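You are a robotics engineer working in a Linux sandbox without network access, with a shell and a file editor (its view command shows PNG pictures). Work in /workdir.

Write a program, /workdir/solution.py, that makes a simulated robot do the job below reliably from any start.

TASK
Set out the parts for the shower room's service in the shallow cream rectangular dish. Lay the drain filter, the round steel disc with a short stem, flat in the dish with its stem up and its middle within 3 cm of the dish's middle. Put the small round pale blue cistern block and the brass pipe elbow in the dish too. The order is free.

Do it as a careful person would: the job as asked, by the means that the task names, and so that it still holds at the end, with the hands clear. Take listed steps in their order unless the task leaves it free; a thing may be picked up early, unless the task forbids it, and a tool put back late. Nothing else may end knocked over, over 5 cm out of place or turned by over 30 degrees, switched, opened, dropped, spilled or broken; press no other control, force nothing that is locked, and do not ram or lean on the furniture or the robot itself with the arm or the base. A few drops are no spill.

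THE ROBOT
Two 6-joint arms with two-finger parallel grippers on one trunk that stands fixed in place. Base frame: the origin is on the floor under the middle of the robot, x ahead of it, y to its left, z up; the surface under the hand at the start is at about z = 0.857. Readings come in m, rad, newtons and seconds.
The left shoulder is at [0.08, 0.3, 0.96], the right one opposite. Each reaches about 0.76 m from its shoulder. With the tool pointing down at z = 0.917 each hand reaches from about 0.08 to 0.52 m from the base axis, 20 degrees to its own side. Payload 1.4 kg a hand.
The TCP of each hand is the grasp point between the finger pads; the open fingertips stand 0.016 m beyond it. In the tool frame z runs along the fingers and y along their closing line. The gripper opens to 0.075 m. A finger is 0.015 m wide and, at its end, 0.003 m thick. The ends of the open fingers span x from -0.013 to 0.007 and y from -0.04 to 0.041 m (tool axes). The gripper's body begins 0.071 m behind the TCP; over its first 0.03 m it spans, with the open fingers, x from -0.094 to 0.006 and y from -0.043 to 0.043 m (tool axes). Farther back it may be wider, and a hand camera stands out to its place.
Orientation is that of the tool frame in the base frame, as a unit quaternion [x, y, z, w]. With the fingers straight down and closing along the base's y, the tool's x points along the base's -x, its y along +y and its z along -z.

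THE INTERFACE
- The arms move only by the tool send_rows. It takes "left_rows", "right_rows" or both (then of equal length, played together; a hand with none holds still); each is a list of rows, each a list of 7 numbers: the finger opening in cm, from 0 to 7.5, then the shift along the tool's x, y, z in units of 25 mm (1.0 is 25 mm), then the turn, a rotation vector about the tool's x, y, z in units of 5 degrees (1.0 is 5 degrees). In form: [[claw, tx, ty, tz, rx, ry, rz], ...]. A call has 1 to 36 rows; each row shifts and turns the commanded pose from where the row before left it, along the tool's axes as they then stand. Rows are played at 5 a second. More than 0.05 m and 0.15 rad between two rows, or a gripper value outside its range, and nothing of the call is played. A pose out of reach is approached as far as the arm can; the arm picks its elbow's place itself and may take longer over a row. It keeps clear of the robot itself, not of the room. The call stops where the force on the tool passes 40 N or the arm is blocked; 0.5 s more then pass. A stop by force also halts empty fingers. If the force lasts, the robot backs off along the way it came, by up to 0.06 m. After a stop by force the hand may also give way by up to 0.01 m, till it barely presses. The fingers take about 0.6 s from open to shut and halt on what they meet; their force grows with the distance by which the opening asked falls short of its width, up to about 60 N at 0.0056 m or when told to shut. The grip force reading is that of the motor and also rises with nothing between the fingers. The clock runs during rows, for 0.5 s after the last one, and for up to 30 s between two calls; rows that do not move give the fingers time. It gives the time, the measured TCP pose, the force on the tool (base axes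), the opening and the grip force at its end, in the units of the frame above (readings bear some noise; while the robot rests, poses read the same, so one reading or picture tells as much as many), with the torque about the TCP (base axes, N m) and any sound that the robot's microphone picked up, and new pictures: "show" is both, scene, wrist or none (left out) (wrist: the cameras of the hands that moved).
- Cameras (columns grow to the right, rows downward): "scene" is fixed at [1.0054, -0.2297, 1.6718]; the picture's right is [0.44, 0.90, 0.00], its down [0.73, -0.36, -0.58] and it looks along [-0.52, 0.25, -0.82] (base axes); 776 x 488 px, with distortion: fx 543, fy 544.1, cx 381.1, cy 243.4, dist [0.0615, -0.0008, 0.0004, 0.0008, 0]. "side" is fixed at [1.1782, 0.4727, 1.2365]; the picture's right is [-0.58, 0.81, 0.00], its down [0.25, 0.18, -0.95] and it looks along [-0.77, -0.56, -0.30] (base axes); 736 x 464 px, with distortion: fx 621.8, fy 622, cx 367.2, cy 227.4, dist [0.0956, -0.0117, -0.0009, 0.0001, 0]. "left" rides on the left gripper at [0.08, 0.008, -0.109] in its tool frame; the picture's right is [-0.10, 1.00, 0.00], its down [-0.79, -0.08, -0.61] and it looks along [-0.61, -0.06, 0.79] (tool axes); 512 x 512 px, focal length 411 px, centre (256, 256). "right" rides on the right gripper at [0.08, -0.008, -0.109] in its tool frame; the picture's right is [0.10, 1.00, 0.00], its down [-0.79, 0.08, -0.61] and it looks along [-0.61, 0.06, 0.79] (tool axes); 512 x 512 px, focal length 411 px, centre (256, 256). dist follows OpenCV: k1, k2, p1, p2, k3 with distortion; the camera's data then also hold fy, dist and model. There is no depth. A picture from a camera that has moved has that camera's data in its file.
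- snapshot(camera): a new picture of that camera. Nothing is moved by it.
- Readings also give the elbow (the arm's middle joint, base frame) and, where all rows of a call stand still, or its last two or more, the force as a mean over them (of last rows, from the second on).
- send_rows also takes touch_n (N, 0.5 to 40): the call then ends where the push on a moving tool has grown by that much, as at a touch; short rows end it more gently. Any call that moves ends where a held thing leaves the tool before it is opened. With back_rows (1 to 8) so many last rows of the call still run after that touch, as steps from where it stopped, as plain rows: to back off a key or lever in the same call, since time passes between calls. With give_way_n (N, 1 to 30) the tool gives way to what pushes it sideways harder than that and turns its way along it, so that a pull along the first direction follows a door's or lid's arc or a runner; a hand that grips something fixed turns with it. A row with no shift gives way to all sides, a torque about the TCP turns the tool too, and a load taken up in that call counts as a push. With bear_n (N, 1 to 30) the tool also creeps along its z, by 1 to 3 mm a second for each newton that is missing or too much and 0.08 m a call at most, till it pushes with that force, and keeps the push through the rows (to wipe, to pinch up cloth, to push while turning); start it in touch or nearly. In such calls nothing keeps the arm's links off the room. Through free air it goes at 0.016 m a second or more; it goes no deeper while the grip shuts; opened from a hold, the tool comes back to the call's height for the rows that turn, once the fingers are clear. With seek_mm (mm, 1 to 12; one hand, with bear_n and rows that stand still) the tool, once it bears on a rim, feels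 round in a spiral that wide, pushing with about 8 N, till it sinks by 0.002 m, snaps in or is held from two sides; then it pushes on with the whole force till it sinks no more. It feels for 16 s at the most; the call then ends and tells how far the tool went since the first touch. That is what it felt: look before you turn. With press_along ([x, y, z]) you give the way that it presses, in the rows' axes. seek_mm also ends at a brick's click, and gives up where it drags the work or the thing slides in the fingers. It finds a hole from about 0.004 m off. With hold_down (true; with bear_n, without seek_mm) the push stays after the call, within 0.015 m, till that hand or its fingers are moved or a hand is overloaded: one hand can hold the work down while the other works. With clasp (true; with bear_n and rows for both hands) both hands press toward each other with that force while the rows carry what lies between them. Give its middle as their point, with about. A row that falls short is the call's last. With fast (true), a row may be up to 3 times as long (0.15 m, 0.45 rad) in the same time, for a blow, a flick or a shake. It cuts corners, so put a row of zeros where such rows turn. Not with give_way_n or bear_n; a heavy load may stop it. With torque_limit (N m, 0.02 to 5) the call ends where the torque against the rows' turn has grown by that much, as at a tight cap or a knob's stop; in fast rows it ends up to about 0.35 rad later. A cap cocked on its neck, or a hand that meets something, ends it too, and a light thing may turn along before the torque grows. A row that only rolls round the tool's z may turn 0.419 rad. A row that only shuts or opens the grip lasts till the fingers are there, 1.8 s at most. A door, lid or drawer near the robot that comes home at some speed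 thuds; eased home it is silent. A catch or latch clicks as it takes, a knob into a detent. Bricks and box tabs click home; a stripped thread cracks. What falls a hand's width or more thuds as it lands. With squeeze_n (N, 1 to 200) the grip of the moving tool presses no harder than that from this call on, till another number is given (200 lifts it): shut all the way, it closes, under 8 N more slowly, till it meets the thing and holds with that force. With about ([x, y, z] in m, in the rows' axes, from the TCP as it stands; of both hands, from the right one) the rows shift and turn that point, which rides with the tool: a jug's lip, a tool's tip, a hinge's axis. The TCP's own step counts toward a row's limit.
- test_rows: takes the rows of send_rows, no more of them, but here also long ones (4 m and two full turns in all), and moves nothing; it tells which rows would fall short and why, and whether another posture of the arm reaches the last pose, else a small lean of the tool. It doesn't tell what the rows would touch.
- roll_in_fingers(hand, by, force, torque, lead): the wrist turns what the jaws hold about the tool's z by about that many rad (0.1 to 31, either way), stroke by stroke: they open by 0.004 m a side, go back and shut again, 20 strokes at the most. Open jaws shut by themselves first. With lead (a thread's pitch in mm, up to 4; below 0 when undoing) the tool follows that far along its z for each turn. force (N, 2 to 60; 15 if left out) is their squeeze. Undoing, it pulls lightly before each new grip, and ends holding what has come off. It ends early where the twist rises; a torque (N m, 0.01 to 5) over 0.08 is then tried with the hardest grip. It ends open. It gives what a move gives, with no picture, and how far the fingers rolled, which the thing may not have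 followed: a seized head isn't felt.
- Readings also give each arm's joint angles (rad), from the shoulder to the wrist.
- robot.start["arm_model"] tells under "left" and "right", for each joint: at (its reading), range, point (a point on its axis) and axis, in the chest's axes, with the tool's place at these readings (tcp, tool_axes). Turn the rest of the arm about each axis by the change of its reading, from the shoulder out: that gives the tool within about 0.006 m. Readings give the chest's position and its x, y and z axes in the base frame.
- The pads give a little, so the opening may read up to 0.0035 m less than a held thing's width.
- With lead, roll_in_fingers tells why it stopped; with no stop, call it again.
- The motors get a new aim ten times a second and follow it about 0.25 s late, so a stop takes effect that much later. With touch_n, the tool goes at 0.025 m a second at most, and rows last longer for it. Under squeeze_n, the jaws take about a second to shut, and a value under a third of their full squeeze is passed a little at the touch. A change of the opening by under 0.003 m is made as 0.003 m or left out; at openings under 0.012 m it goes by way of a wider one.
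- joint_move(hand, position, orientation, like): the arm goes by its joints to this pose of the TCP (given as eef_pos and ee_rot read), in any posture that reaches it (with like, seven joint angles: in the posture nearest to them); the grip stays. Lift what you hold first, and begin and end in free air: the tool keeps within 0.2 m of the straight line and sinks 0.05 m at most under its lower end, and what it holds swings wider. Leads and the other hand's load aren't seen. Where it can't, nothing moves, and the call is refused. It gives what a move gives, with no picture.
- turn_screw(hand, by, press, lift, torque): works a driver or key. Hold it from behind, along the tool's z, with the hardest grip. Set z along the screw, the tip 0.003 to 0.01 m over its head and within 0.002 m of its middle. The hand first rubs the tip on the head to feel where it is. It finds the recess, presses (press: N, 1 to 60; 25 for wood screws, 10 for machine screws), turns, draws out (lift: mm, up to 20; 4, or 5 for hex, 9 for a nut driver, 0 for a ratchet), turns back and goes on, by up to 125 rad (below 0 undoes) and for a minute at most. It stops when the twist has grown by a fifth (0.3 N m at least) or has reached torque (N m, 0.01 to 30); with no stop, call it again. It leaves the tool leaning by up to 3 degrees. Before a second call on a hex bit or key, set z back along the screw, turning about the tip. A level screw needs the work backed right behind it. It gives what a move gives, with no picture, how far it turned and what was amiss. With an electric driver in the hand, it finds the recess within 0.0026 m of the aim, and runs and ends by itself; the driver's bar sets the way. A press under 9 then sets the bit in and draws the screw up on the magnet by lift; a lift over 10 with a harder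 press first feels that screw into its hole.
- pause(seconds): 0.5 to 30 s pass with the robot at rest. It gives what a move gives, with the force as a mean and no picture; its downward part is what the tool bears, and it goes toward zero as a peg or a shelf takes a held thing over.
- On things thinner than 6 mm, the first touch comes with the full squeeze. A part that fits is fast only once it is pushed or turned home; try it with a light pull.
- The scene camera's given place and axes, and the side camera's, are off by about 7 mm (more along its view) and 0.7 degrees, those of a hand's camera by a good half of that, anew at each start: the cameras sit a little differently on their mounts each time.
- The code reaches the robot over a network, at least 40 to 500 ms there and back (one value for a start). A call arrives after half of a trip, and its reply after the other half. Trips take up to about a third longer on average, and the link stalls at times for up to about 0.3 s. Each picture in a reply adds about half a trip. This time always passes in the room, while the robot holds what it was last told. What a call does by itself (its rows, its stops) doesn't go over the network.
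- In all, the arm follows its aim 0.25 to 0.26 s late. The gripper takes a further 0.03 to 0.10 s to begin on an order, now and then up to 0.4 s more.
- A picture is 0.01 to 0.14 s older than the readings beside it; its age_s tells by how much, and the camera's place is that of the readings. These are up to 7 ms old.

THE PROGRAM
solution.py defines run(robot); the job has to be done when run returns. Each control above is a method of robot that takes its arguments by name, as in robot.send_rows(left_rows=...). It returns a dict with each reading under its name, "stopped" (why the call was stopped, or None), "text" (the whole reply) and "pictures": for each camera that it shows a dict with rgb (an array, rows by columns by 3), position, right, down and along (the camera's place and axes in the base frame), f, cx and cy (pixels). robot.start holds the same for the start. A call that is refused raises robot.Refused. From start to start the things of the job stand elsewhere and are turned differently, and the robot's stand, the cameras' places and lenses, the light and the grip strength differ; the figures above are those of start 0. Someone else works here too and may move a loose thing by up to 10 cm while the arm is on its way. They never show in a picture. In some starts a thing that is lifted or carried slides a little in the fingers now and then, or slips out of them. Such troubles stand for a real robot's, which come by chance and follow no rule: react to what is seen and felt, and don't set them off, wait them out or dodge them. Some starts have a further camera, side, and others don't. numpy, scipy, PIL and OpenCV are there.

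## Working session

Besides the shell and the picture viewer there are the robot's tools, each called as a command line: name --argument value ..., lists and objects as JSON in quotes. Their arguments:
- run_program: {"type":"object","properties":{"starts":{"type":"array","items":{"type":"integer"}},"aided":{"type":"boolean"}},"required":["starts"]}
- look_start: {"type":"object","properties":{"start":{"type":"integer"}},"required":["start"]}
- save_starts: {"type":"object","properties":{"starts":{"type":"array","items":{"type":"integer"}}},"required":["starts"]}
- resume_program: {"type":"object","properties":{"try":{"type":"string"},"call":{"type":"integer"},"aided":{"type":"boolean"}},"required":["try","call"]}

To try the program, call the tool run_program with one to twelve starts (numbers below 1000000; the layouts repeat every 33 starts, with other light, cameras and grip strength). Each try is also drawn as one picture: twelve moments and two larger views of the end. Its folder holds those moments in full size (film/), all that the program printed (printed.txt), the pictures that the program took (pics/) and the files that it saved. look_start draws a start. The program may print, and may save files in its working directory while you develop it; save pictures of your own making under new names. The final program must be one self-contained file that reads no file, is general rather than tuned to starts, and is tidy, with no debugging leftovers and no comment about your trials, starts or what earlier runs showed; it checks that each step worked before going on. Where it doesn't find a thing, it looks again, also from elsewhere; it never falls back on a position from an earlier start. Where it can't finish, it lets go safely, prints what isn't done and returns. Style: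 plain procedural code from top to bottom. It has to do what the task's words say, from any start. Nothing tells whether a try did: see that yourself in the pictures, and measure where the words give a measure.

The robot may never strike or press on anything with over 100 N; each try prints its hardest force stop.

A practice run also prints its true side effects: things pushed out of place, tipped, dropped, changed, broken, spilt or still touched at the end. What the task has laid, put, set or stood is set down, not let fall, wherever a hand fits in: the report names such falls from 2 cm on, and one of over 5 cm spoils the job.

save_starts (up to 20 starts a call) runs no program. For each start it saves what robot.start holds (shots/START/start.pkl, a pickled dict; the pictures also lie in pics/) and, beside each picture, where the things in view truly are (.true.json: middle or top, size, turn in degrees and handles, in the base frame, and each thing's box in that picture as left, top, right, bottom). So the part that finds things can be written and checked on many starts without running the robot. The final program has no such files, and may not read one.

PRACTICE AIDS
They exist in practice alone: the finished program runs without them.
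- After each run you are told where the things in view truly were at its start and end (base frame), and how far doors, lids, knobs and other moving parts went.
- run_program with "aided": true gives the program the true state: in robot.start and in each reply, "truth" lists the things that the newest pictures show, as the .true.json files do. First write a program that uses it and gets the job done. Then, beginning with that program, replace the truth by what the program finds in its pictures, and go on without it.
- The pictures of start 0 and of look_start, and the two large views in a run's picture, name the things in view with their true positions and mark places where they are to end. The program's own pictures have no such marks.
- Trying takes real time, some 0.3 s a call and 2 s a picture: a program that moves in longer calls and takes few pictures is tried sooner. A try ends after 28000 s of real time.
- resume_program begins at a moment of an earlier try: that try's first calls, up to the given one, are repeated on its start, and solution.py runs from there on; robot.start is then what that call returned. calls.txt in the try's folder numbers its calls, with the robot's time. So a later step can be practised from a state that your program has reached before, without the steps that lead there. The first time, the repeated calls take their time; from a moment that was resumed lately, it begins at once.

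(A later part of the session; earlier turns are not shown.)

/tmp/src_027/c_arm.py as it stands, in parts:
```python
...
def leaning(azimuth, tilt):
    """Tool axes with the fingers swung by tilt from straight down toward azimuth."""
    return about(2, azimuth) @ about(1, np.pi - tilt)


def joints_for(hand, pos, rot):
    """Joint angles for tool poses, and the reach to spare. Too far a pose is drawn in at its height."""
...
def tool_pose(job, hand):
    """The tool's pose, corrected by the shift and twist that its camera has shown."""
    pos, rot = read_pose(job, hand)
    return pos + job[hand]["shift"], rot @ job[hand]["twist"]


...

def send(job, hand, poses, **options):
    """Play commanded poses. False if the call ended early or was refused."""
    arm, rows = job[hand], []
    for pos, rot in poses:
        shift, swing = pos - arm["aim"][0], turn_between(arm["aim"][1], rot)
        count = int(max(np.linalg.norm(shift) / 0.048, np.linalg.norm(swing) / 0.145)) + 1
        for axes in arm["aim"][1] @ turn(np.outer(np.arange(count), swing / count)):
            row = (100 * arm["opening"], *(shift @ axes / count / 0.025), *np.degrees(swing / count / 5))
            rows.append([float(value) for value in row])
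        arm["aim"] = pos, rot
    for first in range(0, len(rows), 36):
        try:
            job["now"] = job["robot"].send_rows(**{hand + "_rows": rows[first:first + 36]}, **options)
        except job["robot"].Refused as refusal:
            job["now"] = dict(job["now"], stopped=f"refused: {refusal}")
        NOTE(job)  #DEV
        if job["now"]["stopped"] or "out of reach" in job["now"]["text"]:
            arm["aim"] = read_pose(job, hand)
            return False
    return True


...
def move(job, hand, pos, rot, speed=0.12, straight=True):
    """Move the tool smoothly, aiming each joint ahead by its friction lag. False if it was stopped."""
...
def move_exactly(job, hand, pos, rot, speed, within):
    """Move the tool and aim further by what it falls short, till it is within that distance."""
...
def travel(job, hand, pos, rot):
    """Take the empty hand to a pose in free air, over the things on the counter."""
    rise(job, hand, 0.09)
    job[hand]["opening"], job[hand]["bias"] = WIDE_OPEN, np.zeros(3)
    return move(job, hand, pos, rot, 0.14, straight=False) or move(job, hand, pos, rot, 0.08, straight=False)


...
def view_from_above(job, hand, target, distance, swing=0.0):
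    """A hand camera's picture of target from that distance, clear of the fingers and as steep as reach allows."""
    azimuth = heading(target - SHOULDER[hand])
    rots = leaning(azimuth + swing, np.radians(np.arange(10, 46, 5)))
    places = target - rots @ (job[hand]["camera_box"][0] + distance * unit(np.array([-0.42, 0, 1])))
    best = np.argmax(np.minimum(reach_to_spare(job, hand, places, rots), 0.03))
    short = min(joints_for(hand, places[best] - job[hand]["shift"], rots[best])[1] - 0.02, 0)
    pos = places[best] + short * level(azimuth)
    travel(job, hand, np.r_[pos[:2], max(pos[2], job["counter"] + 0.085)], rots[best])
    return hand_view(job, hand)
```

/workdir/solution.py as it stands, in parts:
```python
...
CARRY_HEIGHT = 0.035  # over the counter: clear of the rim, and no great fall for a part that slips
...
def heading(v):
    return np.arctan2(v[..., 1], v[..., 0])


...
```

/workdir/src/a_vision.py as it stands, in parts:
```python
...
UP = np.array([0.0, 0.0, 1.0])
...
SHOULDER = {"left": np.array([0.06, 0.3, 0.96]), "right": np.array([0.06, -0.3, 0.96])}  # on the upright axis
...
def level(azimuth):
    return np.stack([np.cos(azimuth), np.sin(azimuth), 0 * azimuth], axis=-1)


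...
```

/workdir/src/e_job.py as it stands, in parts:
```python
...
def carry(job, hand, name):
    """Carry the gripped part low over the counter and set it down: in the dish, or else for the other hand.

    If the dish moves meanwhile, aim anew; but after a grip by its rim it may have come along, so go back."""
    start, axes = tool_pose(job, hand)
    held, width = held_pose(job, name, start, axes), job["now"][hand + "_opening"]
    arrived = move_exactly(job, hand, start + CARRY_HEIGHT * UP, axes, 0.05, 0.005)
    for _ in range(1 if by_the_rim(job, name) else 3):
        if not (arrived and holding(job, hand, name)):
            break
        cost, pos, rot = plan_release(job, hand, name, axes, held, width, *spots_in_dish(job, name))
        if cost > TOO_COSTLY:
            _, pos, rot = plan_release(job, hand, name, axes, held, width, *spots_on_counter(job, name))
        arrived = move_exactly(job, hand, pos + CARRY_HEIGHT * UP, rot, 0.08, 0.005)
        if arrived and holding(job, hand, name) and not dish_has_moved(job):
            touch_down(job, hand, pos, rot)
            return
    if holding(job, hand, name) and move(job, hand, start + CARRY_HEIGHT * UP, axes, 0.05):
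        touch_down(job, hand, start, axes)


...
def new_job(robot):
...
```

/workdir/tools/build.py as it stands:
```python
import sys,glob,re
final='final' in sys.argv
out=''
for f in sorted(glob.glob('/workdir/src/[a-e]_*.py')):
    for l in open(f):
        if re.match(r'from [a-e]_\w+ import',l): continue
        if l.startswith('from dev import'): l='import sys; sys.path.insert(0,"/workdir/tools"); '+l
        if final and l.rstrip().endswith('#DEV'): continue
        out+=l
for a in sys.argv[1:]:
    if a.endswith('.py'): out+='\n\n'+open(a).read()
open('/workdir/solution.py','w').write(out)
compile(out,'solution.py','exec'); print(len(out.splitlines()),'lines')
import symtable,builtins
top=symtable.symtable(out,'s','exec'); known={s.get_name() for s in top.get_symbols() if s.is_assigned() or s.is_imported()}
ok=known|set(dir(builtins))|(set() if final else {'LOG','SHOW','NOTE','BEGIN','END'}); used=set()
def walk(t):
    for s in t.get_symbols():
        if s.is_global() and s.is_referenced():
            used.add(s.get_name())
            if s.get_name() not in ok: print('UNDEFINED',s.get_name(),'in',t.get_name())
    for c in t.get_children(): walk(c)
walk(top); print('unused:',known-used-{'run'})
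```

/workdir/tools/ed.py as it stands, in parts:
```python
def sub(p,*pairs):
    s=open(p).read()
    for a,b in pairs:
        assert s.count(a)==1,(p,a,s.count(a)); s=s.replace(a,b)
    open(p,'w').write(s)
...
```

```bash
cd /workdir && cat runs/035_start200/printed.txt | tail -12
cat > tools/exp_dip2.py <<'EOF'
_send = send


def run(robot):
    global send
    job = new_job(robot)
    hand = "right"

    def chunks(job, hand, poses, **o):
        out = []
        for k in range(0, len(poses), 2):
            _send(job, hand, poses[k:k + 2])
            out.append(round((tool_pose(job, hand)[0][2] - z) * 1000))
        print(out)
        return True

    for far, tilt in ((0.697, 56), (0.68, 54), (0.65, 52), (0.55, 40)):
        for inward in (0, 0.006, 0.012):
            az = 0.14
            rot = leaning(az, np.radians(tilt))
            p = np.r_[(SHOULDER[hand] + far * level(az))[:2], 0.925]
            travel(job, hand, p + 0.03 * UP - 0.02 * level(az), rot)
            move_exactly(job, hand, p + 0.01 * UP, rot, 0.04, 0.005)
            move_exactly(job, hand, p, rot, 0.04, 0.003)
            s, a = tool_pose(job, hand)
            z = s[2] + 0.035
            move_exactly(job, hand, s + 0.035 * UP - inward * level(az), a, 0.05, 0.005)
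            print(far, inward, "lift", ((tool_pose(job, hand)[0] - s) * 1000).round(), "bias", (job[hand]["bias"] * 1000).round(), end=" ")
            send = chunks
            move(job, hand, np.r_[(SHOULDER[hand] + 0.55 * level(0.42))[:2], z], leaning(0.3, np.radians(tilt)), 0.08)
            send = _send
EOF
python3 tools/build.py final tools/exp_dip2.py
```

```text
0.697 0.6 lift [-13.   1.  38.] bias [8. 4. 2.] [0, -8, 1, 0, -1, -1, -1]
0.697 0.5 lift [-13.  -2.  37.] bias [8. 3. 3.] [3, -12, 1, -1, 0, 1, 1, 0, 0]
0.68 0.6 lift [-9. -1. 33.] bias [8. 1. 2.] [2, -12, -2, -4, -4, -3, -4]
0.68 0.5 lift [-6. -1. 30.] bias [8. 1. 1.] [-9, -18, -5, -5, -5, -3, -2, -2]
0.65 0.6 lift [-0. -0. 32.] bias [ 1. -0.  0.] [-13, -5, -6, -6, -5, -3, -4]
0.65 0.5 lift [ 1.  0. 37.] bias [ 1. -0.  1.] [-6, -2, 0, -1, 1, 0, 1, 1]
0.55 0.6 lift [-1.  1. 32.] bias [ 1. -1.  1.] [-1, -3, -1, -1, 0, 1]
0.55 0.5 lift [ 1.  1. 33.] bias [ 1. -1.  1.] [-4, -3, -2, -1, 0, 0]
0.45 0.6 lift [-1.  0. 34.] bias [ 1. -0.  1.] [-1, -2, -1, 0, 0, 1, 1, 1]
0.45 0.5 lift [-2.  2. 33.] bias [ 1. -1.  1.] [-1, -1, -1, -1, 0]
1381 lines
unused: set()
```

run_program --starts '[200]'

```text
start 200: the program ran to its end; ended at 265 s after 167 calls; force stops 0; side effects: none; picture: runs/036_start200/film.png
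truly, at the start (base frame, m): drain hair trap middle [0.701, 0.282, 0.875], turned 70.0 degrees; cream welcome tray top [0.66, -0.001, 0.865], turned 75.0 degrees; cistern block middle [0.751, -0.198, 0.872], turned -14.0 degrees; cream welcome tray middle [0.66, -0.001, 0.87], turned 75.0 degrees; brass elbow middle [0.597, -0.23, 0.871], turned -147.0 degrees; rechargeable cell middle [0.806, -0.343, 0.871], turned -96.0 degrees; rechargeable cell middle [0.803, -0.375, 0.871], turned -97.0 degrees; rechargeable cell middle [0.8, -0.412, 0.871], turned -98.0 degrees; sewing things drawer middle [0.64, -0.604, 0.685], slid to 0.0 (shut 0.0, open 0.304); spare soaps drawer middle [0.687, -0.024, 0.685], slid to 0.0 (shut 0.0, open 0.304)
truly, at the end (base frame, m): drain hair trap middle [0.701, 0.282, 0.875], turned 70.0 degrees; cream welcome tray top [0.66, -0.001, 0.865], turned 75.0 degrees; cistern block middle [0.751, -0.198, 0.872], turned -14.0 degrees; cream welcome tray middle [0.66, -0.001, 0.87], turned 75.0 degrees; brass elbow middle [0.597, -0.23, 0.871], turned -147.0 degrees; spare soaps drawer middle [0.687, -0.024, 0.685], slid to 0.0 (shut 0.0, open 0.304); card stand middle [0.857, -0.058, 0.871], turned 85.0 degrees; plain soap round middle [0.829, 0.075, 0.869], turned 85.0 degrees; cell tester middle [0.873, -0.24, 0.873], turned -106.0 degrees; plain soap round middle [0.849, 0.133, 0.869], turned 85.0 degrees; rechargeable cell middle [0.806, -0.343, 0.871], turned -96.0 degrees; cell test key middle [0.883, -0.259, 0.889], slid to -0.0 (shut 0.0, open 0.003); rechargeable cell middle [0.803, -0.375, 0.871], turned -97.0 degrees; plain soap round middle [0.838, 0.194, 0.869], turned 85.0 degrees; rechargeable cell middle [0.8, -0.412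, 0.871], turned -98.0 degrees; cell tray middle [0.842, -0.378, 0.869], turned -95.0 degrees
truly, parts that move: sewing things drawer slides from 0 (shut) to 304 (open) mm: 0 at the start, 0 to 0 on the way, 0 at the end; spare soaps drawer slides from 0 (shut) to 304 (open) mm: 0 at the start, 0 to 0 on the way, 0 at the end; cell test key slides from 0 (shut) to 3 (open) mm: -0 at the start, -0 to -0 on the way, -0 at the end
0.697 0 lift [-12.  -1.  45.] bias [ 8.  4. -2.] [7, -11, 3, 0, -3, -4, -5, -5]
0.697 0.006 lift [-13.  -1.  23.] bias [8. 2. 8.] [-9, -17, -3, -1, 2, 3, 5, 5]
0.697 0.012 lift [-12.  -2.  32.] bias [8. 2. 5.] [-3, -8, 0, 0, 1, 1, 1, 3]
0.68 0 lift [-8. -2. 35.] bias [8. 1. 0.] [0, -15, -4, -4, -3, -3, -3, -4]
0.68 0.006 lift [-9. -1. 33.] bias [ 1. -0.  2.] [-6, -5, -7, -3, -2, -1, -1, 0]
0.68 0.012 lift [-12.  -2.  32.] bias [ 0. -0.  1.] [-6, -3, -3, -4, -1, -1, -2]
0.65 0 lift [ 0. -1. 33.] bias [0. 0. 0.] [-8, -4, -3, -4, -2, -2, -3]
0.65 0.006 lift [-6. -1. 34.] bias [ 1. -0.  1.] [-3, -4, -2, -3, -1, -1, -1]
0.65 0.012 lift [-12.  -1.  31.] bias [ 0. -0.  1.] [-7, -6, -4, -2, -1, 0, -1]
0.55 0 lift [ 1. -0. 32.] bias [ 0. -0.  0.] [-5, -5, -3, 3, -1, -1]
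0.55 0.006 lift [-4. -2. 32.] bias [ 0. -0.  1.] [-4, -5, -3, 1, 2, 2]
0.55 0.012 lift [-11.  -2.  31.] bias [0. 0. 1.] [-4, -4, -3, 0, 1, 1]
```

```bash
cd /workdir && python3 - <<'EOF'
s = open('tools/exp_dip2.py').read()
s = s.replace("((0.697, 56), (0.68, 54), (0.65, 52), (0.55, 40))", "((0.705, 58), (0.697, 56), (0.68, 54), (0.65, 52))")
s = s.replace("for inward in (0, 0.006, 0.012):", "for spare in (0.005, 0.01, 0.015):")
s = s.replace("            move_exactly(job, hand, s + 0.035 * UP - inward", "            inward = -min(joints_for(hand, s + 0.035 * UP, a)[1] - spare, 0)\n            move_exactly(job, hand, s + 0.035 * UP - inward")
s = s.replace('print(far, inward, "lift"', 'print(far, spare, round(inward, 3), "lift"')
open('tools/exp_dip3.py', 'w').write(s)
EOF
python3 tools/build.py final tools/exp_dip3.py
```

```text
1382 lines
unused: set()
```

run_program --starts '[200]'

```text
start 200: the program ran to its end; ended at 316 s after 200 calls; force stops 0; side effects: none; picture: runs/037_start200/film.png
truly, at the start (base frame, m): drain hair trap middle [0.701, 0.282, 0.875], turned 70.0 degrees; cream welcome tray top [0.66, -0.001, 0.865], turned 75.0 degrees; cistern block middle [0.751, -0.198, 0.872], turned -14.0 degrees; cream welcome tray middle [0.66, -0.001, 0.87], turned 75.0 degrees; brass elbow middle [0.597, -0.23, 0.871], turned -147.0 degrees; rechargeable cell middle [0.806, -0.343, 0.871], turned -96.0 degrees; rechargeable cell middle [0.803, -0.375, 0.871], turned -97.0 degrees; rechargeable cell middle [0.8, -0.412, 0.871], turned -98.0 degrees; sewing things drawer middle [0.64, -0.604, 0.685], slid to 0.0 (shut 0.0, open 0.304); spare soaps drawer middle [0.687, -0.024, 0.685], slid to 0.0 (shut 0.0, open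 0.304)
truly, at the end (base frame, m): drain hair trap middle [0.701, 0.282, 0.875], turned 70.0 degrees; cream welcome tray top [0.66, -0.001, 0.865], turned 75.0 degrees; cistern block middle [0.751, -0.198, 0.872], turned -14.0 degrees; cream welcome tray middle [0.66, -0.001, 0.87], turned 75.0 degrees; brass elbow middle [0.597, -0.23, 0.871], turned -147.0 degrees; spare soaps drawer middle [0.687, -0.024, 0.685], slid to 0.0 (shut 0.0, open 0.304); card stand middle [0.857, -0.058, 0.871], turned 85.0 degrees; plain soap round middle [0.829, 0.075, 0.869], turned 85.0 degrees; cell tester middle [0.873, -0.24, 0.873], turned -106.0 degrees; plain soap round middle [0.849, 0.133, 0.869], turned 85.0 degrees; rechargeable cell middle [0.806, -0.343, 0.871], turned -96.0 degrees; cell test key middle [0.883, -0.259, 0.889], slid to -0.0 (shut 0.0, open 0.003); rechargeable cell middle [0.803, -0.375, 0.871], turned -97.0 degrees; plain soap round middle [0.838, 0.194, 0.869], turned 85.0 degrees; rechargeable cell middle [0.8, -0.412, 0.871], turned -98.0 degrees; cell tray middle [0.842, -0.378, 0.869], turned -95.0 degrees
truly, parts that move: sewing things drawer slides from 0 (shut) to 304 (open) mm: 0 at the start, 0 to 0 on the way, 0 at the end; spare soaps drawer slides from 0 (shut) to 304 (open) mm: 0 at the start, 0 to 0 on the way, 0 at the end; cell test key slides from 0 (shut) to 3 (open) mm: -0 at the start, -0 to -0 on the way, -0 at the end
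0.705 0.005 0.017 lift [-13.  -3.  31.] bias [2. 1. 0.] [-9, -6, -4, -4, -3, -2, -1, -3]
0.705 0.01 0.022 lift [-18.  -1.  37.] bias [2. 1. 3.] [-2, 0, 1, 1, 1, 1, 0, 0]
0.705 0.015 0.026 lift [-22.  -2.  37.] bias [2. 2. 7.] [5, 5, 5, 5, 5, 5, 4, 5]
0.697 0.005 0.015 lift [-11.  -1.  40.] bias [ 4.  1. -3.] [3, -10, -4, -3, -3, -4, -5, -5]
0.697 0.01 0.022 lift [-18.  -2.  34.] bias [2. 2. 5.] [1, 2, 3, 2, 3, 4, 4, 2]
0.697 0.015 0.027 lift [-25.  -2.  35.] bias [2. 2. 4.] [0, 2, 3, 2, 3, 2, 1]
0.68 0.005 0.015 lift [-14.  -2.  31.] bias [-0.  0.  4.] [-3, -3, -1, 1, 2, 2, 2]
0.68 0.01 0.021 lift [-19.  -3.  34.] bias [0. 1. 5.] [-1, 1, 1, 3, 3, 3, 2]
0.68 0.015 0.023 lift [-23.  -4.  31.] bias [-0.  0.  1.] [-7, -5, -5, -3, -1, -2, -1]
0.65 0.005 0 lift [ 0.  1. 33.] bias [-0.  0. -0.] [-9, -5, -5, -4, -1, -2, -3]
0.65 0.01 0 lift [-0.  0. 33.] bias [0. 1. 1.] [-9, -5, -4, -4, -3, -2, -2]
0.65 0.015 0.004 lift [-3. -1. 35.] bias [0. 2. 2.] [-1, 0, 1, 1, 2, 0, 0]
```

```bash
cd /workdir && cp -r src /tmp/src_030 && python3 - <<'EOF'
import sys
sys.path.insert(0, 'tools')
from ed import sub
sub('src/c_arm.py',
 ('''def send(job, hand, poses, **options):''',
  '''def drawn_in(job, hand, pos, rot, spare):
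    """The place of a corrected tool pose, drawn in toward the shoulder till it leaves that much reach to spare."""
    short = min(joints_for(hand, pos - job[hand]["shift"], rot @ job[hand]["twist"].T)[1] - spare, 0)
    return pos + short * level(heading(pos - SHOULDER[hand]))


def send(job, hand, poses, **options):'''),
 ('''    azimuth = heading(target - SHOULDER[hand])
    rots = leaning(azimuth + swing, np.radians(np.arange(10, 46, 5)))
''', '''    rots = leaning(heading(target - SHOULDER[hand]) + swing, np.radians(np.arange(10, 46, 5)))
'''),
 ('''    short = min(joints_for(hand, places[best] - job[hand]["shift"], rots[best])[1] - 0.02, 0)
    pos = places[best] + short * level(azimuth)
''', '''    pos = drawn_in(job, hand, places[best], rots[best], 0.02)
'''))
sub('src/e_job.py',
 ('''    arrived = move_exactly(job, hand, start + CARRY_HEIGHT * UP, axes, 0.05, 0.005)
''', '''    lifted = drawn_in(job, hand, start + CARRY_HEIGHT * UP, axes, 0.012)  # a stretched arm sags as it sets off
    arrived = move_exactly(job, hand, lifted, axes, 0.05, 0.005)
'''),
 ('''move(job, hand, start + CARRY_HEIGHT * UP, axes, 0.05):''', '''move(job, hand, lifted, axes, 0.05):'''))
EOF
python3 tools/build.py final && cp solution.py tools/final_038.txt && diff tools/final_030.txt solution.py; cat tools/ends.py; cat tools/dishmove.py; ls runs/031_start200
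```

```text
1353 lines
unused: set()
674a675,680
> def drawn_in(job, hand, pos, rot, spare):
>     """The place of a corrected tool pose, drawn in toward the shoulder till it leaves that much reach to spare."""
>     short = min(joints_for(hand, pos - job[hand]["shift"], rot @ job[hand]["twist"].T)[1] - spare, 0)
>     return pos + short * level(heading(pos - SHOULDER[hand]))
> 
> 
830,831c836
<     azimuth = heading(target - SHOULDER[hand])
<     rots = leaning(azimuth + swing, np.radians(np.arange(10, 46, 5)))
---
>     rots = leaning(heading(target - SHOULDER[hand]) + swing, np.radians(np.arange(10, 46, 5)))
834,835c839
<     short = min(joints_for(hand, places[best] - job[hand]["shift"], rots[best])[1] - 0.02, 0)
<     pos = places[best] + short * level(azimuth)
---
>     pos = drawn_in(job, hand, places[best], rots[best], 0.02)
1242c1246,1247
<     arrived = move_exactly(job, hand, start + CARRY_HEIGHT * UP, axes, 0.05, 0.005)
---
>     lifted = drawn_in(job, hand, start + CARRY_HEIGHT * UP, axes, 0.012)  # a stretched arm sags as it sets off
>     arrived = move_exactly(job, hand, lifted, axes, 0.05, 0.005)
1253c1258
<     if holding(job, hand, name) and move(job, hand, start + CARRY_HEIGHT * UP, axes, 0.05):
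---
>     if holding(job, hand, name) and move(job, hand, lifted, axes, 0.05):
import sys,glob,re,os; sys.path.insert(0,'/workdir/tools')
from common import *
ims=[]
for d in sorted(glob.glob(f'/workdir/runs/{sys.argv[1]}_start*')):
    f=sorted(p for p in glob.glob(d+'/pics/*.png') if 'left' in p or 'right' in p)
    if len(f)<3: continue
    im=cv2.imread(f[-1])[::-1,::-1][170:].copy(); cv2.putText(im,d.split('_')[-1],(4,330),0,0.7,(0,0,255),2); ims.append(im)
    print(d.split('/')[-1],' '.join(os.path.basename(p)[:3].lstrip('0')+os.path.basename(p)[4] for p in sorted(glob.glob(d+'/pics/*.png'))))
cv2.imwrite('/workdir/view/a.png',mont(ims,3))
import sys; sys.path[:0]=['/workdir/tools']
from common import *
for run in sys.argv[1:]:
    print(run); last={}
    for k,(c,*_) in enumerate(cams(None,run)):
        for n,x in c['truth'].items():
            v=np.r_[x['centre'],x['yaw']*.002*(n=='dish'),x['tilt']*.001]
            if n in last and np.abs(v-last[n]).max()>.003: print('  ',k,'t',round(c['t']),n,x['centre'],'yaw',x['yaw'],'tilt',x['tilt'],'moved',round(np.linalg.norm((v-last[n])[:2])*1000))
            last[n]=v
calls.txt
film
film.png
pics
printed.txt
solution.py
```

run_program --starts '[330,331,332,333,334,335,336,337,338,339,340]'

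```text
start 330: the program ran to its end; ended at 196 s after 83 calls; force stops 0; side effects: none; picture: runs/038_start330/film.png
truly, at the start (base frame, m): drain hair trap middle [0.662, 0.261, 0.873], turned -14.0 degrees; cream welcome tray top [0.623, 0.015, 0.863], turned 81.0 degrees; cistern block middle [0.736, -0.2, 0.87], turned -92.0 degrees; cream welcome tray middle [0.623, 0.015, 0.868], turned 81.0 degrees; brass elbow middle [0.494, -0.264, 0.869], turned 107.0 degrees; rechargeable cell middle [0.779, -0.329, 0.869], turned -99.0 degrees; rechargeable cell middle [0.775, -0.366, 0.869], turned -100.0 degrees; rechargeable cell middle [0.782, -0.298, 0.869], turned -98.0 degrees; sewing things drawer middle [0.608, -0.553, 0.683], slid to 0.0 (shut 0.0, open 0.304); cell tray middle [0.818, -0.334, 0.867], turned -97.0 degrees; flat key middle [0.79, -0.449, 0.862], turned 103.0 degrees; spare soaps drawer middle [0.675, 0.025, 0.683], slid to 0.0 (shut 0.0, open 0.304); plain soap round middle [0.834, 0.238, 0.867], turned 83.0 degrees; torch switch middle [0.506, -0.733, 0.903], slid to -0.0 (shut 0.0, open 0.003); wind-up torch middle [0.538, -0.725, 0.881], turned -77.0 degrees
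truly, at the end (base frame, m): drain hair trap middle [0.623, 0.011, 0.877], turned -35.0 degrees; cream welcome tray top [0.624, 0.014, 0.863], turned 81.0 degrees; cistern block middle [0.579, -0.053, 0.874], turned -103.0 degrees; cream welcome tray middle [0.624, 0.014, 0.868], turned 81.0 degrees; brass elbow middle [0.639, -0.069, 0.873], turned 143.0 degrees
truly, parts that move: sewing things drawer slides from 0 (shut) to 304 (open) mm: 0 at the start, 0 to 0 on the way, 0 at the end; spare soaps drawer slides from 0 (shut) to 304 (open) mm: 0 at the start, 0 to 0 on the way, 0 at the end; torch switch slides from 0 (shut) to 3 (open) mm: -0 at the start, -0 to -0 on the way, -0 at the end; door keys drawer slides from 0 (shut) to 304 (open) mm: 0 at the start, 0 to 0 on the way, 0 at the end; cell test key slides from 0 (shut) to 3 (open) mm: -0 at the start, -0 to -0 on the way, -0 at the end

start 331: the program ran to its end; ended at 204 s after 84 calls; force stops 0; side effects: none; picture: runs/038_start331/film.png
truly, at the start (base frame, m): drain hair trap middle [0.615, 0.297, 0.88], turned 134.0 degrees; cream welcome tray top [0.588, 0.046, 0.87], turned -174.0 degrees; cistern block middle [0.728, -0.095, 0.877], turned -84.0 degrees; cream welcome tray middle [0.588, 0.046, 0.875], turned -174.0 degrees; brass elbow middle [0.729, -0.244, 0.876], turned 140.0 degrees; plain soap round middle [0.778, 0.33, 0.874], turned 93.0 degrees; spare soaps drawer middle [0.657, 0.094, 0.69], slid to 0.0 (shut 0.0, open 0.304); sewing things drawer middle [0.684, -0.487, 0.69], slid to 0.0 (shut 0.0, open 0.304); plain soap round middle [0.784, 0.21, 0.874], turned 93.0 degrees; plain soap round middle [0.796, 0.271, 0.874], turned 93.0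 degrees; rechargeable cell middle [0.818, -0.276, 0.876], turned -91.0 degrees; rechargeable cell middle [0.816, -0.239, 0.876], turned -89.0 degrees; rechargeable cell middle [0.815, -0.207, 0.876], turned -89.0 degrees; travel bottle middle [0.823, 0.442, 0.914], turned 93.0 degrees
truly, at the end (base frame, m): drain hair trap middle [0.586, 0.041, 0.884], turned 109.0 degrees; cream welcome tray top [0.588, 0.046, 0.87], turned -174.0 degrees; cistern block middle [0.65, 0.026, 0.881], turned -63.0 degrees; cream welcome tray middle [0.588, 0.046, 0.875], turned -174.0 degrees; brass elbow middle [0.516, 0.032, 0.88], turned 150.0 degrees
truly, parts that move: spare soaps drawer slides from 0 (shut) to 304 (open) mm: 0 at the start, 0 to 0 on the way, 0 at the end; sewing things drawer slides from 0 (shut) to 304 (open) mm: 0 at the start, 0 to 0 on the way, 0 at the end; cell test key slides from 0 (shut) to 3 (open) mm: -0 at the start, -0 to -0 on the way, -0 at the end; door keys drawer slides from 0 (shut) to 304 (open) mm: 0 at the start, 0 to 0 on the way, 0 at the end

start 332: the program ran to its end; ended at 168 s after 83 calls; force stops 0; side effects: none; picture: runs/038_start332/film.png
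truly, at the start (base frame, m): drain hair trap middle [0.701, 0.282, 0.871], turned 70.0 degrees; cream welcome tray top [0.66, -0.001, 0.861], turned 75.0 degrees; cistern block middle [0.751, -0.198, 0.868], turned -14.0 degrees; cream welcome tray middle [0.66, -0.001, 0.866], turned 75.0 degrees; brass elbow middle [0.597, -0.23, 0.867], turned -147.0 degrees; rechargeable cell middle [0.806, -0.343, 0.867], turned -96.0 degrees; rechargeable cell middle [0.803, -0.375, 0.867], turned -97.0 degrees; rechargeable cell middle [0.8, -0.412, 0.867], turned -98.0 degrees; sewing things drawer middle [0.64, -0.604, 0.681], slid to 0.0 (shut 0.0, open 0.304)
truly, at the end (base frame, m): drain hair trap middle [0.653, -0.012, 0.875], turned 47.0 degrees; cream welcome tray top [0.66, -0.001, 0.861], turned 75.0 degrees; cistern block middle [0.605, -0.057, 0.872], turned -7.0 degrees; cream welcome tray middle [0.66, -0.001, 0.866], turned 75.0 degrees; brass elbow middle [0.668, -0.069, 0.871], turned -146.0 degrees
truly, parts that move: sewing things drawer slides from 0 (shut) to 304 (open) mm: 0 at the start, 0 to 0 on the way, 0 at the end; spare soaps drawer slides from 0 (shut) to 304 (open) mm: 0 at the start, 0 to 0 on the way, 0 at the end; cell test key slides from 0 (shut) to 3 (open) mm: -0 at the start, -0 to -0 on the way, -0 at the end; door keys drawer slides from 0 (shut) to 304 (open) mm: 0 at the start, 0 to 0 on the way, 0 at the end

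start 333: the program ran to its end; ended at 224 s after 97 calls; force stops 0; side effects: none; picture: runs/038_start333/film.png
truly, at the start (base frame, m): drain hair trap middle [0.624, 0.243, 0.881], turned -112.0 degrees; cream welcome tray top [0.567, 0.033, 0.87], turned 105.0 degrees; cistern block middle [0.726, -0.206, 0.878], turned 154.0 degrees; cream welcome tray middle [0.567, 0.033, 0.876], turned 105.0 degrees; brass elbow middle [0.564, -0.268, 0.877], turned -34.0 degrees; plain soap round middle [0.762, 0.272, 0.875], turned 94.0 degrees; plain soap round middle [0.781, 0.213, 0.875], turned 94.0 degrees; plain soap round middle [0.771, 0.152, 0.875], turned 94.0 degrees; travel bottle middle [0.803, 0.385, 0.914], turned 94.0 degrees; spare soaps drawer middle [0.647, 0.032, 0.69], slid to 0.0 (shut 0.0, open 0.304); rechargeable cell middle [0.814, -0.264, 0.877], turned -87.0 degrees; rechargeable cell middle [0.817, -0.296, 0.877], turned -88.0 degrees; spare cells drawer middle [0.602, 0.612, 0.69], slid to 0.0 (shut 0.0, open 0.304); travel bottle cap middle [0.803, 0.385, 0.959], turned 94.0 degrees; rechargeable cell middle [0.819, -0.333, 0.877], turned -89.0 degrees; sewing things drawer middle [0.692, -0.548, 0.69], slid to 0.0 (shut 0.0, open 0.304)
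truly, at the end (base frame, m): drain hair trap middle [0.568, 0.035, 0.885], turned -134.0 degrees; cream welcome tray top [0.568, 0.033, 0.87], turned 105.0 degrees; cistern block middle [0.621, -0.027, 0.882], turned 169.0 degrees; cream welcome tray middle [0.568, 0.033, 0.876], turned 105.0 degrees; brass elbow middle [0.561, -0.047, 0.881], turned 62.0 degrees
truly, parts that move: spare soaps drawer slides from 0 (shut) to 304 (open) mm: 0 at the start, 0 to 0 on the way, 0 at the end; spare cells drawer slides from 0 (shut) to 304 (open) mm: 0 at the start, 0 to 0 on the way, 0 at the end; sewing things drawer slides from 0 (shut) to 304 (open) mm: 0 at the start, 0 to 0 on the way, 0 at the end; door keys drawer slides from 0 (shut) to 304 (open) mm: 0 at the start, 0 to 0 on the way, 0 at the end; cell test key slides from 0 (shut) to 3 (open) mm: -0 at the start, -0 to -0 on the way, -0 at the end

start 334: the program ran to its end; ended at 178 s after 82 calls; force stops 0; side effects: none; picture: runs/038_start334/film.png
truly, at the start (base frame, m): drain hair trap middle [0.599, -0.231, 0.871], turned 134.0 degrees; cream welcome tray top [0.559, -0.419, 0.86], turned -30.0 degrees; cistern block middle [0.463, -0.631, 0.868], turned 118.0 degrees; cream welcome tray middle [0.559, -0.419, 0.866], turned -30.0 degrees; brass elbow middle [0.3, -0.595, 0.867], turned 15.0 degrees; spare soaps drawer middle [0.572, -0.391, 0.68], slid to 0.0 (shut 0.0, open 0.304); plain soap round middle [0.745, -0.387, 0.865], turned 52.0 degrees; card stand middle [0.696, -0.513, 0.867], turned 52.0 degrees; plain soap round middle [0.794, -0.349, 0.865], turned 52.0 degrees; plain soap round middle [0.819, -0.292, 0.865], turned 52.0 degrees; door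 keys drawer middle [0.572, -0.391, 0.507], slid to 0.0 (shut 0.0, open 0.304); cell tester middle [0.609, -0.674, 0.869], turned -139.0 degrees; rechargeable cell middle [0.496, -0.723, 0.867], turned -129.0 degrees
truly, at the end (base frame, m): drain hair trap middle [0.558, -0.408, 0.875], turned 114.0 degrees; cream welcome tray top [0.559, -0.419, 0.86], turned -30.0 degrees; cistern block middle [0.488, -0.396, 0.872], turned 163.0 degrees; cream welcome tray middle [0.559, -0.419, 0.866], turned -30.0 degrees; brass elbow middle [0.615, -0.456, 0.871], turned 56.0 degrees; spare soaps drawer middle [0.572, -0.391, 0.68], slid to 0.0 (shut 0.0, open 0.304)
truly, parts that move: spare soaps drawer slides from 0 (shut) to 304 (open) mm: 0 at the start, 0 to 0 on the way, 0 at the end; door keys drawer slides from 0 (shut) to 304 (open) mm: 0 at the start, 0 to 0 on the way, 0 at the end; cell test key slides from 0 (shut) to 3 (open) mm: -0 at the start, -0 to -0 on the way, -0 at the end

start 335: the program ran to its end; ended at 349 s after 156 calls; force stops 0; side effects: none; picture: runs/038_start335/film.png
truly, at the start (base frame, m): drain hair trap middle [0.709, 0.294, 0.878], turned 29.0 degrees; cream welcome tray top [0.605, -0.024, 0.867], turned 11.0 degrees; cistern block middle [0.698, -0.253, 0.875], turned 65.0 degrees; cream welcome tray middle [0.605, -0.024, 0.873], turned 11.0 degrees; brass elbow middle [0.552, -0.342, 0.874], turned 74.0 degrees; rechargeable cell middle [0.764, -0.363, 0.874], turned -101.0 degrees; rechargeable cell middle [0.769, -0.326, 0.874], turned -99.0 degrees; sewing things drawer middle [0.597, -0.549, 0.687], slid to 0.0 (shut 0.0, open 0.304); rechargeable cell middle [0.773, -0.295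, 0.874], turned -98.0 degrees; cell tray middle [0.808, -0.331, 0.872], turned -97.0 degrees; flat key middle [0.779, -0.446, 0.866], turned 103.0 degrees; spare soaps drawer middle [0.667, 0.029, 0.687], slid to 0.0 (shut 0.0, open 0.304); plain soap round middle [0.826, 0.241, 0.872], turned 83.0 degrees; torch switch middle [0.494, -0.729, 0.907], slid to -0.0 (shut 0.0, open 0.003); wind-up torch middle [0.527, -0.721, 0.885], turned -77.0 degrees; bamboo toothbrush middle [0.795, -0.521, 0.871], turned 79.0 degrees
truly, at the end (base frame, m): drain hair trap middle [0.605, -0.023, 0.882], turned -17.0 degrees; cream welcome tray top [0.605, -0.024, 0.867], turned 11.0 degrees; cistern block middle [0.665, -0.037, 0.879], turned 103.0 degrees; cream welcome tray middle [0.605, -0.024, 0.873], turned 11.0 degrees; brass elbow middle [0.542, -0.016, 0.878], turned 115.0 degrees
truly, parts that move: sewing things drawer slides from 0 (shut) to 304 (open) mm: 0 at the start, 0 to 0 on the way, 0 at the end; spare soaps drawer slides from 0 (shut) to 304 (open) mm: 0 at the start, 0 to 0 on the way, 0 at the end; torch switch slides from 0 (shut) to 3 (open) mm: -0 at the start, -0 to -0 on the way, -0 at the end; torch crank turns from -1e+06 (shut) to 1e+06 (open) degrees: -0 at the start, -0 to -0 on the way, -0 at the end; soap press lever turns from 0 (shut) to 66 (open) degrees: -0 at the start, -0 to -0 on the way, -0 at the end; cell test key slides from 0 (shut) to 3 (open) mm: -0 at the start, -0 to -0 on the way, -0 at the end; spare cells drawer slides from 0 (shut) to 304 (open) mm: 0 at the start, 0 to 0 on the way, 0 at the end

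start 336: the program ran to its end; ended at 366 s after 133 calls; force stops 0; side effects: none; picture: runs/038_start336/film.png
truly, at the start (base frame, m): drain hair trap middle [0.579, 0.289, 0.876], turned 175.0 degrees; cream welcome tray top [0.6, 0.05, 0.866], turned -52.0 degrees; cistern block middle [0.746, -0.125, 0.873], turned -118.0 degrees; cream welcome tray middle [0.6, 0.05, 0.871], turned -52.0 degrees; brass elbow middle [0.584, -0.177, 0.872], turned -139.0 degrees; plain soap round middle [0.78, 0.322, 0.87], turned 95.0 degrees; spare soaps drawer middle [0.667, 0.081, 0.685], slid to 0.0 (shut 0.0, open 0.304); plain soap round middle [0.8, 0.263, 0.87], turned 95.0 degrees; plain soap round middle [0.79, 0.202, 0.87], turned 95.0 degrees; sewing things drawer middle [0.718, -0.499, 0.686], slid to 0.0 (shut 0.0, open 0.304); travel bottle middle [0.82, 0.436, 0.91], turned 95.0 degrees; travel bottle cap middle [0.82, 0.436, 0.954], turned 95.0 degrees
truly, at the end (base frame, m): drain hair trap middle [0.601, 0.051, 0.88], turned 151.0 degrees; cream welcome tray top [0.599, 0.051, 0.866], turned -52.0 degrees; cistern block middle [0.661, 0.015, 0.877], turned -73.0 degrees; cream welcome tray middle [0.599, 0.051, 0.871], turned -52.0 degrees; brass elbow middle [0.618, -0.044, 0.876], turned -148.0 degrees
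truly, parts that move: spare soaps drawer slides from 0 (shut) to 304 (open) mm: 0 at the start, 0 to 0 on the way, 0 at the end; sewing things drawer slides from 0 (shut) to 304 (open) mm: 0 at the start, 0 to 0 on the way, 0 at the end; cell test key slides from 0 (shut) to 3 (open) mm: -0 at the start, -0 to -0 on the way, -0 at the end; door keys drawer slides from 0 (shut) to 304 (open) mm: 0 at the start, 0 to 0 on the way, 0 at the end

start 337: the program ran to its end; ended at 221 s after 89 calls; force stops 0; side effects: none; picture: runs/038_start337/film.png
truly, at the start (base frame, m): drain hair trap middle [0.52, 0.302, 0.868], turned -94.0 degrees; cream welcome tray top [0.653, 0.014, 0.857], turned 160.0 degrees; cistern block middle [0.764, -0.199, 0.865], turned -176.0 degrees; cream welcome tray middle [0.653, 0.014, 0.863], turned 160.0 degrees; brass elbow middle [0.622, -0.179, 0.864], turned 140.0 degrees; spare cells drawer middle [0.603, 0.708, 0.677], slid to 0.0 (shut 0.0, open 0.304); sewing things drawer middle [0.715, -0.451, 0.677], slid to 0.0 (shut 0.0, open 0.304); wind-up torch middle [0.683, -0.634, 0.875], turned -64.0 degrees; rechargeable cell middle [0.839, -0.233, 0.864], turned -88.0 degrees
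truly, at the end (base frame, m): drain hair trap middle [0.651, 0.013, 0.872], turned -121.0 degrees; cream welcome tray top [0.653, 0.014, 0.857], turned 160.0 degrees; cistern block middle [0.697, -0.041, 0.869], turned -153.0 degrees; cream welcome tray middle [0.653, 0.014, 0.863], turned 160.0 degrees; brass elbow middle [0.577, 0.014, 0.868], turned 110.0 degrees
truly, parts that move: spare cells drawer slides from 0 (shut) to 304 (open) mm: 0 at the start, 0 to 0 on the way, 0 at the end; sewing things drawer slides from 0 (shut) to 304 (open) mm: 0 at the start, 0 to 0 on the way, 0 at the end; spare soaps drawer slides from 0 (shut) to 304 (open) mm: 0 at the start, 0 to 0 on the way, 0 at the end; cell test key slides from 0 (shut) to 3 (open) mm: -0 at the start, -0 to -0 on the way, -0 at the end

start 338: the program ran to its end; ended at 260 s after 125 calls; force stops 0; side effects: none; picture: runs/038_start338/film.png
truly, at the start (base frame, m): drain hair trap middle [0.585, 0.242, 0.865], turned -121.0 degrees; cream welcome tray top [0.661, -0.003, 0.854], turned 14.0 degrees; cistern block middle [0.76, -0.181, 0.862], turned -153.0 degrees; cream welcome tray middle [0.661, -0.003, 0.86], turned 14.0 degrees; brass elbow middle [0.552, -0.214, 0.861], turned 175.0 degrees; plain soap round middle [0.777, 0.304, 0.859], turned 96.0 degrees; plain soap round middle [0.798, 0.246, 0.859], turned 96.0 degrees; plain soap round middle [0.789, 0.184, 0.859], turned 96.0 degrees; spare soaps drawer middle [0.669, 0.061, 0.674], slid to 0.0 (shut 0.0, open 0.304); travel bottle middle [0.815, 0.418, 0.899], turned 96.0 degrees; travel bottle cap middle [0.815, 0.418, 0.943], turned 96.0 degrees; spare cells drawer middle [0.607, 0.64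, 0.674], slid to 0.0 (shut 0.0, open 0.304); travel bottle middle [0.807, 0.488, 0.899], turned 96.0 degrees
truly, at the end (base frame, m): drain hair trap middle [0.66, -0.003, 0.869], turned -140.0 degrees; cream welcome tray top [0.661, -0.003, 0.854], turned 14.0 degrees; cistern block middle [0.573, 0.004, 0.866], turned -119.0 degrees; cream welcome tray middle [0.661, -0.003, 0.86], turned 14.0 degrees; brass elbow middle [0.599, -0.05, 0.865], turned -175.0 degrees
truly, parts that move: spare soaps drawer slides from 0 (shut) to 304 (open) mm: 0 at the start, 0 to 0 on the way, 0 at the end; spare cells drawer slides from 0 (shut) to 304 (open) mm: 0 at the start, 0 to 0 on the way, 0 at the end; cell test key slides from 0 (shut) to 3 (open) mm: -0 at the start, -0 to -0 on the way, -0 at the end

start 339: the program ran to its end; ended at 251 s after 105 calls; force stops 0; side effects: none; picture: runs/038_start339/film.png
truly, at the start (base frame, m): drain hair trap middle [0.655, 0.241, 0.883], turned -165.0 degrees; cream welcome tray top [0.635, -0.089, 0.872], turned 109.0 degrees; cistern block middle [0.771, -0.273, 0.88], turned -81.0 degrees; cream welcome tray middle [0.635, -0.089, 0.878], turned 109.0 degrees; brass elbow middle [0.696, -0.377, 0.879], turned -101.0 degrees; spare cells drawer middle [0.626, 0.521, 0.692], slid to 0.0 (shut 0.0, open 0.304); plain soap round middle [0.785, 0.181, 0.877], turned 94.0 degrees; spare soaps drawer middle [0.67, -0.059, 0.692], slid to 0.0 (shut 0.0, open 0.304); travel bottle middle [0.822, 0.364, 0.916], turned 94.0 degrees; travel bottle middle [0.827, 0.294, 0.916], turned 94.0 degrees; travel bottle cap middle [0.822, 0.364, 0.961], turned 94.0 degrees; travel bottle cap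 middle [0.827, 0.294, 0.961], turned 94.0 degrees; travel bottle middle [0.816, 0.434, 0.916], turned 94.0 degrees; rechargeable cell middle [0.837, -0.355, 0.878], turned -87.0 degrees; plain soap round middle [0.805, 0.122, 0.877], turned 94.0 degrees; travel bottle cap middle [0.816, 0.434, 0.961], turned 94.0 degrees
truly, at the end (base frame, m): drain hair trap middle [0.635, -0.09, 0.887], turned -175.0 degrees; cream welcome tray top [0.635, -0.089, 0.872], turned 109.0 degrees; cistern block middle [0.645, -0.018, 0.884], turned -57.0 degrees; cream welcome tray middle [0.635, -0.089, 0.878], turned 109.0 degrees; brass elbow middle [0.684, -0.155, 0.883], turned -79.0 degrees
truly, parts that move: spare cells drawer slides from 0 (shut) to 304 (open) mm: 0 at the start, 0 to 0 on the way, 0 at the end; spare soaps drawer slides from 0 (shut) to 304 (open) mm: 0 at the start, 0 to 0 on the way, 0 at the end; cell test key slides from 0 (shut) to 3 (open) mm: -0 at the start, -0 to -0 on the way, -0 at the end; door keys drawer slides from 0 (shut) to 304 (open) mm: 0 at the start, 0 to 0 on the way, 0 at the end

start 340: the program ran to its end; ended at 164 s after 82 calls; force stops 0; side effects: none; picture: runs/038_start340/film.png
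truly, at the start (base frame, m): drain hair trap middle [0.691, -0.139, 0.881], turned -121.0 degrees; cream welcome tray top [0.539, -0.378, 0.87], turned 46.0 degrees; cistern block middle [0.47, -0.61, 0.878], turned -73.0 degrees; cream welcome tray middle [0.539, -0.378, 0.876], turned 46.0 degrees; brass elbow middle [0.343, -0.505, 0.877], turned 131.0 degrees; spare soaps drawer middle [0.558, -0.394, 0.69], slid to 0.0 (shut 0.0, open 0.304); plain soap round middle [0.731, -0.395, 0.875], turned 50.0 degrees; card stand middle [0.678, -0.519, 0.877], turned 50.0 degrees; plain soap round middle [0.781, -0.358, 0.875], turned 50.0 degrees; plain soap round middle [0.808, -0.302, 0.875], turned 50.0 degrees; door keys drawer middle [0.558, -0.394, 0.517], slid to 0.0 (shut 0.0, open 0.304); cell tester middle [0.587, -0.678, 0.879], turned -141.0 degrees; rechargeable cell middle [0.472, -0.724, 0.877], turned -131.0 degrees; cell test key middle [0.583, -0.699, 0.894], slid to -0.0 (shut 0.0, open 0.003)
truly, at the end (base frame, m): drain hair trap middle [0.546, -0.373, 0.885], turned -146.0 degrees; cream welcome tray top [0.539, -0.378, 0.87], turned 46.0 degrees; cistern block middle [0.613, -0.342, 0.882], turned -39.0 degrees; cream welcome tray middle [0.539, -0.378, 0.876], turned 46.0 degrees; brass elbow middle [0.482, -0.409, 0.881], turned 143.0 degrees; spare soaps drawer middle [0.558, -0.394, 0.69], slid to 0.0 (shut 0.0, open 0.304); plain soap round middle [0.731, -0.395, 0.875], turned 50.0 degrees; card stand middle [0.678, -0.519, 0.877], turned 50.0 degrees
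truly, parts that move: spare soaps drawer slides from 0 (shut) to 304 (open) mm: 0 at the start, 0 to 0 on the way, 0 at the end; door keys drawer slides from 0 (shut) to 304 (open) mm: 0 at the start, 0 to 0 on the way, 0 at the end; cell test key slides from 0 (shut) to 3 (open) mm: -0 at the start, -0 to -0 on the way, -0 at the end; spare cells drawer slides from 0 (shut) to 304 (open) mm: 0 at the start, 0 to 0 on the way, 0 at the end
```

```bash
cd /workdir && python3 tools/ends.py 038; cat runs/038_*/printed.txt; grep -l "left the tool" runs/038_*/calls.txt; head -5 runs/038_start335/calls.txt | cut -c1-220
```

```text
038_start330 l r s s 6s 9l 10s 12l 15l 25s 36l 37s 40s 43r 44s 46r 49r 59s 67r 68s 71s 74r 75s 78r 80r 91s 101r 102s
038_start331 l r s s 6s 9l 10s 12l 15l 26s 36l 37s 40s 43r 44s 47r 50r 61s 71r 73s 76s 79r 80s 83r 85r 97s 105r 106s
038_start332 l r s s 6s 9l 10s 12l 15l 25s 34l 35s 38s 41r 42s 44r 47r 57s 66r 67s 70s 73r 74s 77r 79r 89s 99r 100s
038_start333 l r s s 6s 9l 10s 12l 15l 27s 38l 39s 42s 45r 46s 49r 52r 63s 72r 73s 76s 79r 80s 83r 85r 89s 91r 93s 96r 98r 112s 119r 120s
038_start334 l r s s 6s 9r 10s 12r 15r 25s 35r 36s 38s 41r 42s 45r 48r 57s 66r 68s 71s 74r 75s 78r 80r 90s 100r 101s
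038_start335 l r s s 6s 9l 10s 13l 15l 19s 22l 23s 26l 29l 33s 36l 37s 40l 42l 45l 50s 53r 54s 56r 59r 69s 78r 79s 81s 83r 84s 86r 89r 102s 109r 110s 112s 114l 115s 117l 119l 122l 124s 127s 130s 133s 135l 136s 138l 141l 152s 154l 155s 157l 159l 169s 177l 178s
038_start336 l r s s 6s 9l 10s 12l 15l 25s 33l 34s 37s 40r 41s 44r 47r 61r 62s 65s 68r 69s 72r 74r 100r 101s 104r 105s 108r 109s 112s 114r 115s 118r 120r 134s 136r 137s 139r 142r 150s 159r 160s
038_start337 l r s s 6s 9l 10s 12l 15l 25s 33l 34s 37s 40r 41s 43r 46r 50s 53r 54s 56r 59r 69s 77r 78s 81s 83r 84s 86r 89r 99s 106r 107s
038_start338 l r s s 6s 9l 10s 12l 15l 25s 34l 36s 39s 42r 43s 45r 48r 58s 70r 71s 74s 77r 78s 81r 84r 97s 99r 100s 102r 105r 119s 121r 122s 124r 127r 137s 147r 148s
038_start339 l r s s 6s 9l 10s 12l 15l 29s 32l 33s 35l 38l 52s 61l 62s 65s 68r 69s 71r 74r 83s 92r 93s 95s 98r 99s 101r 104r 115s 123r 124s
038_start340 l r s s 6s 9r 10s 13r 15r 27s 36r 38s 40s 43r 44s 46r 49r 58s 68r 69s 72s 75r 76s 79r 81r 91s 100r 101s
1 1.8 s send_rows
2 3.4 s send_rows
3 4.7 s send_rows
4 6.3 s send_rows
5 6.4 s snapshot
```

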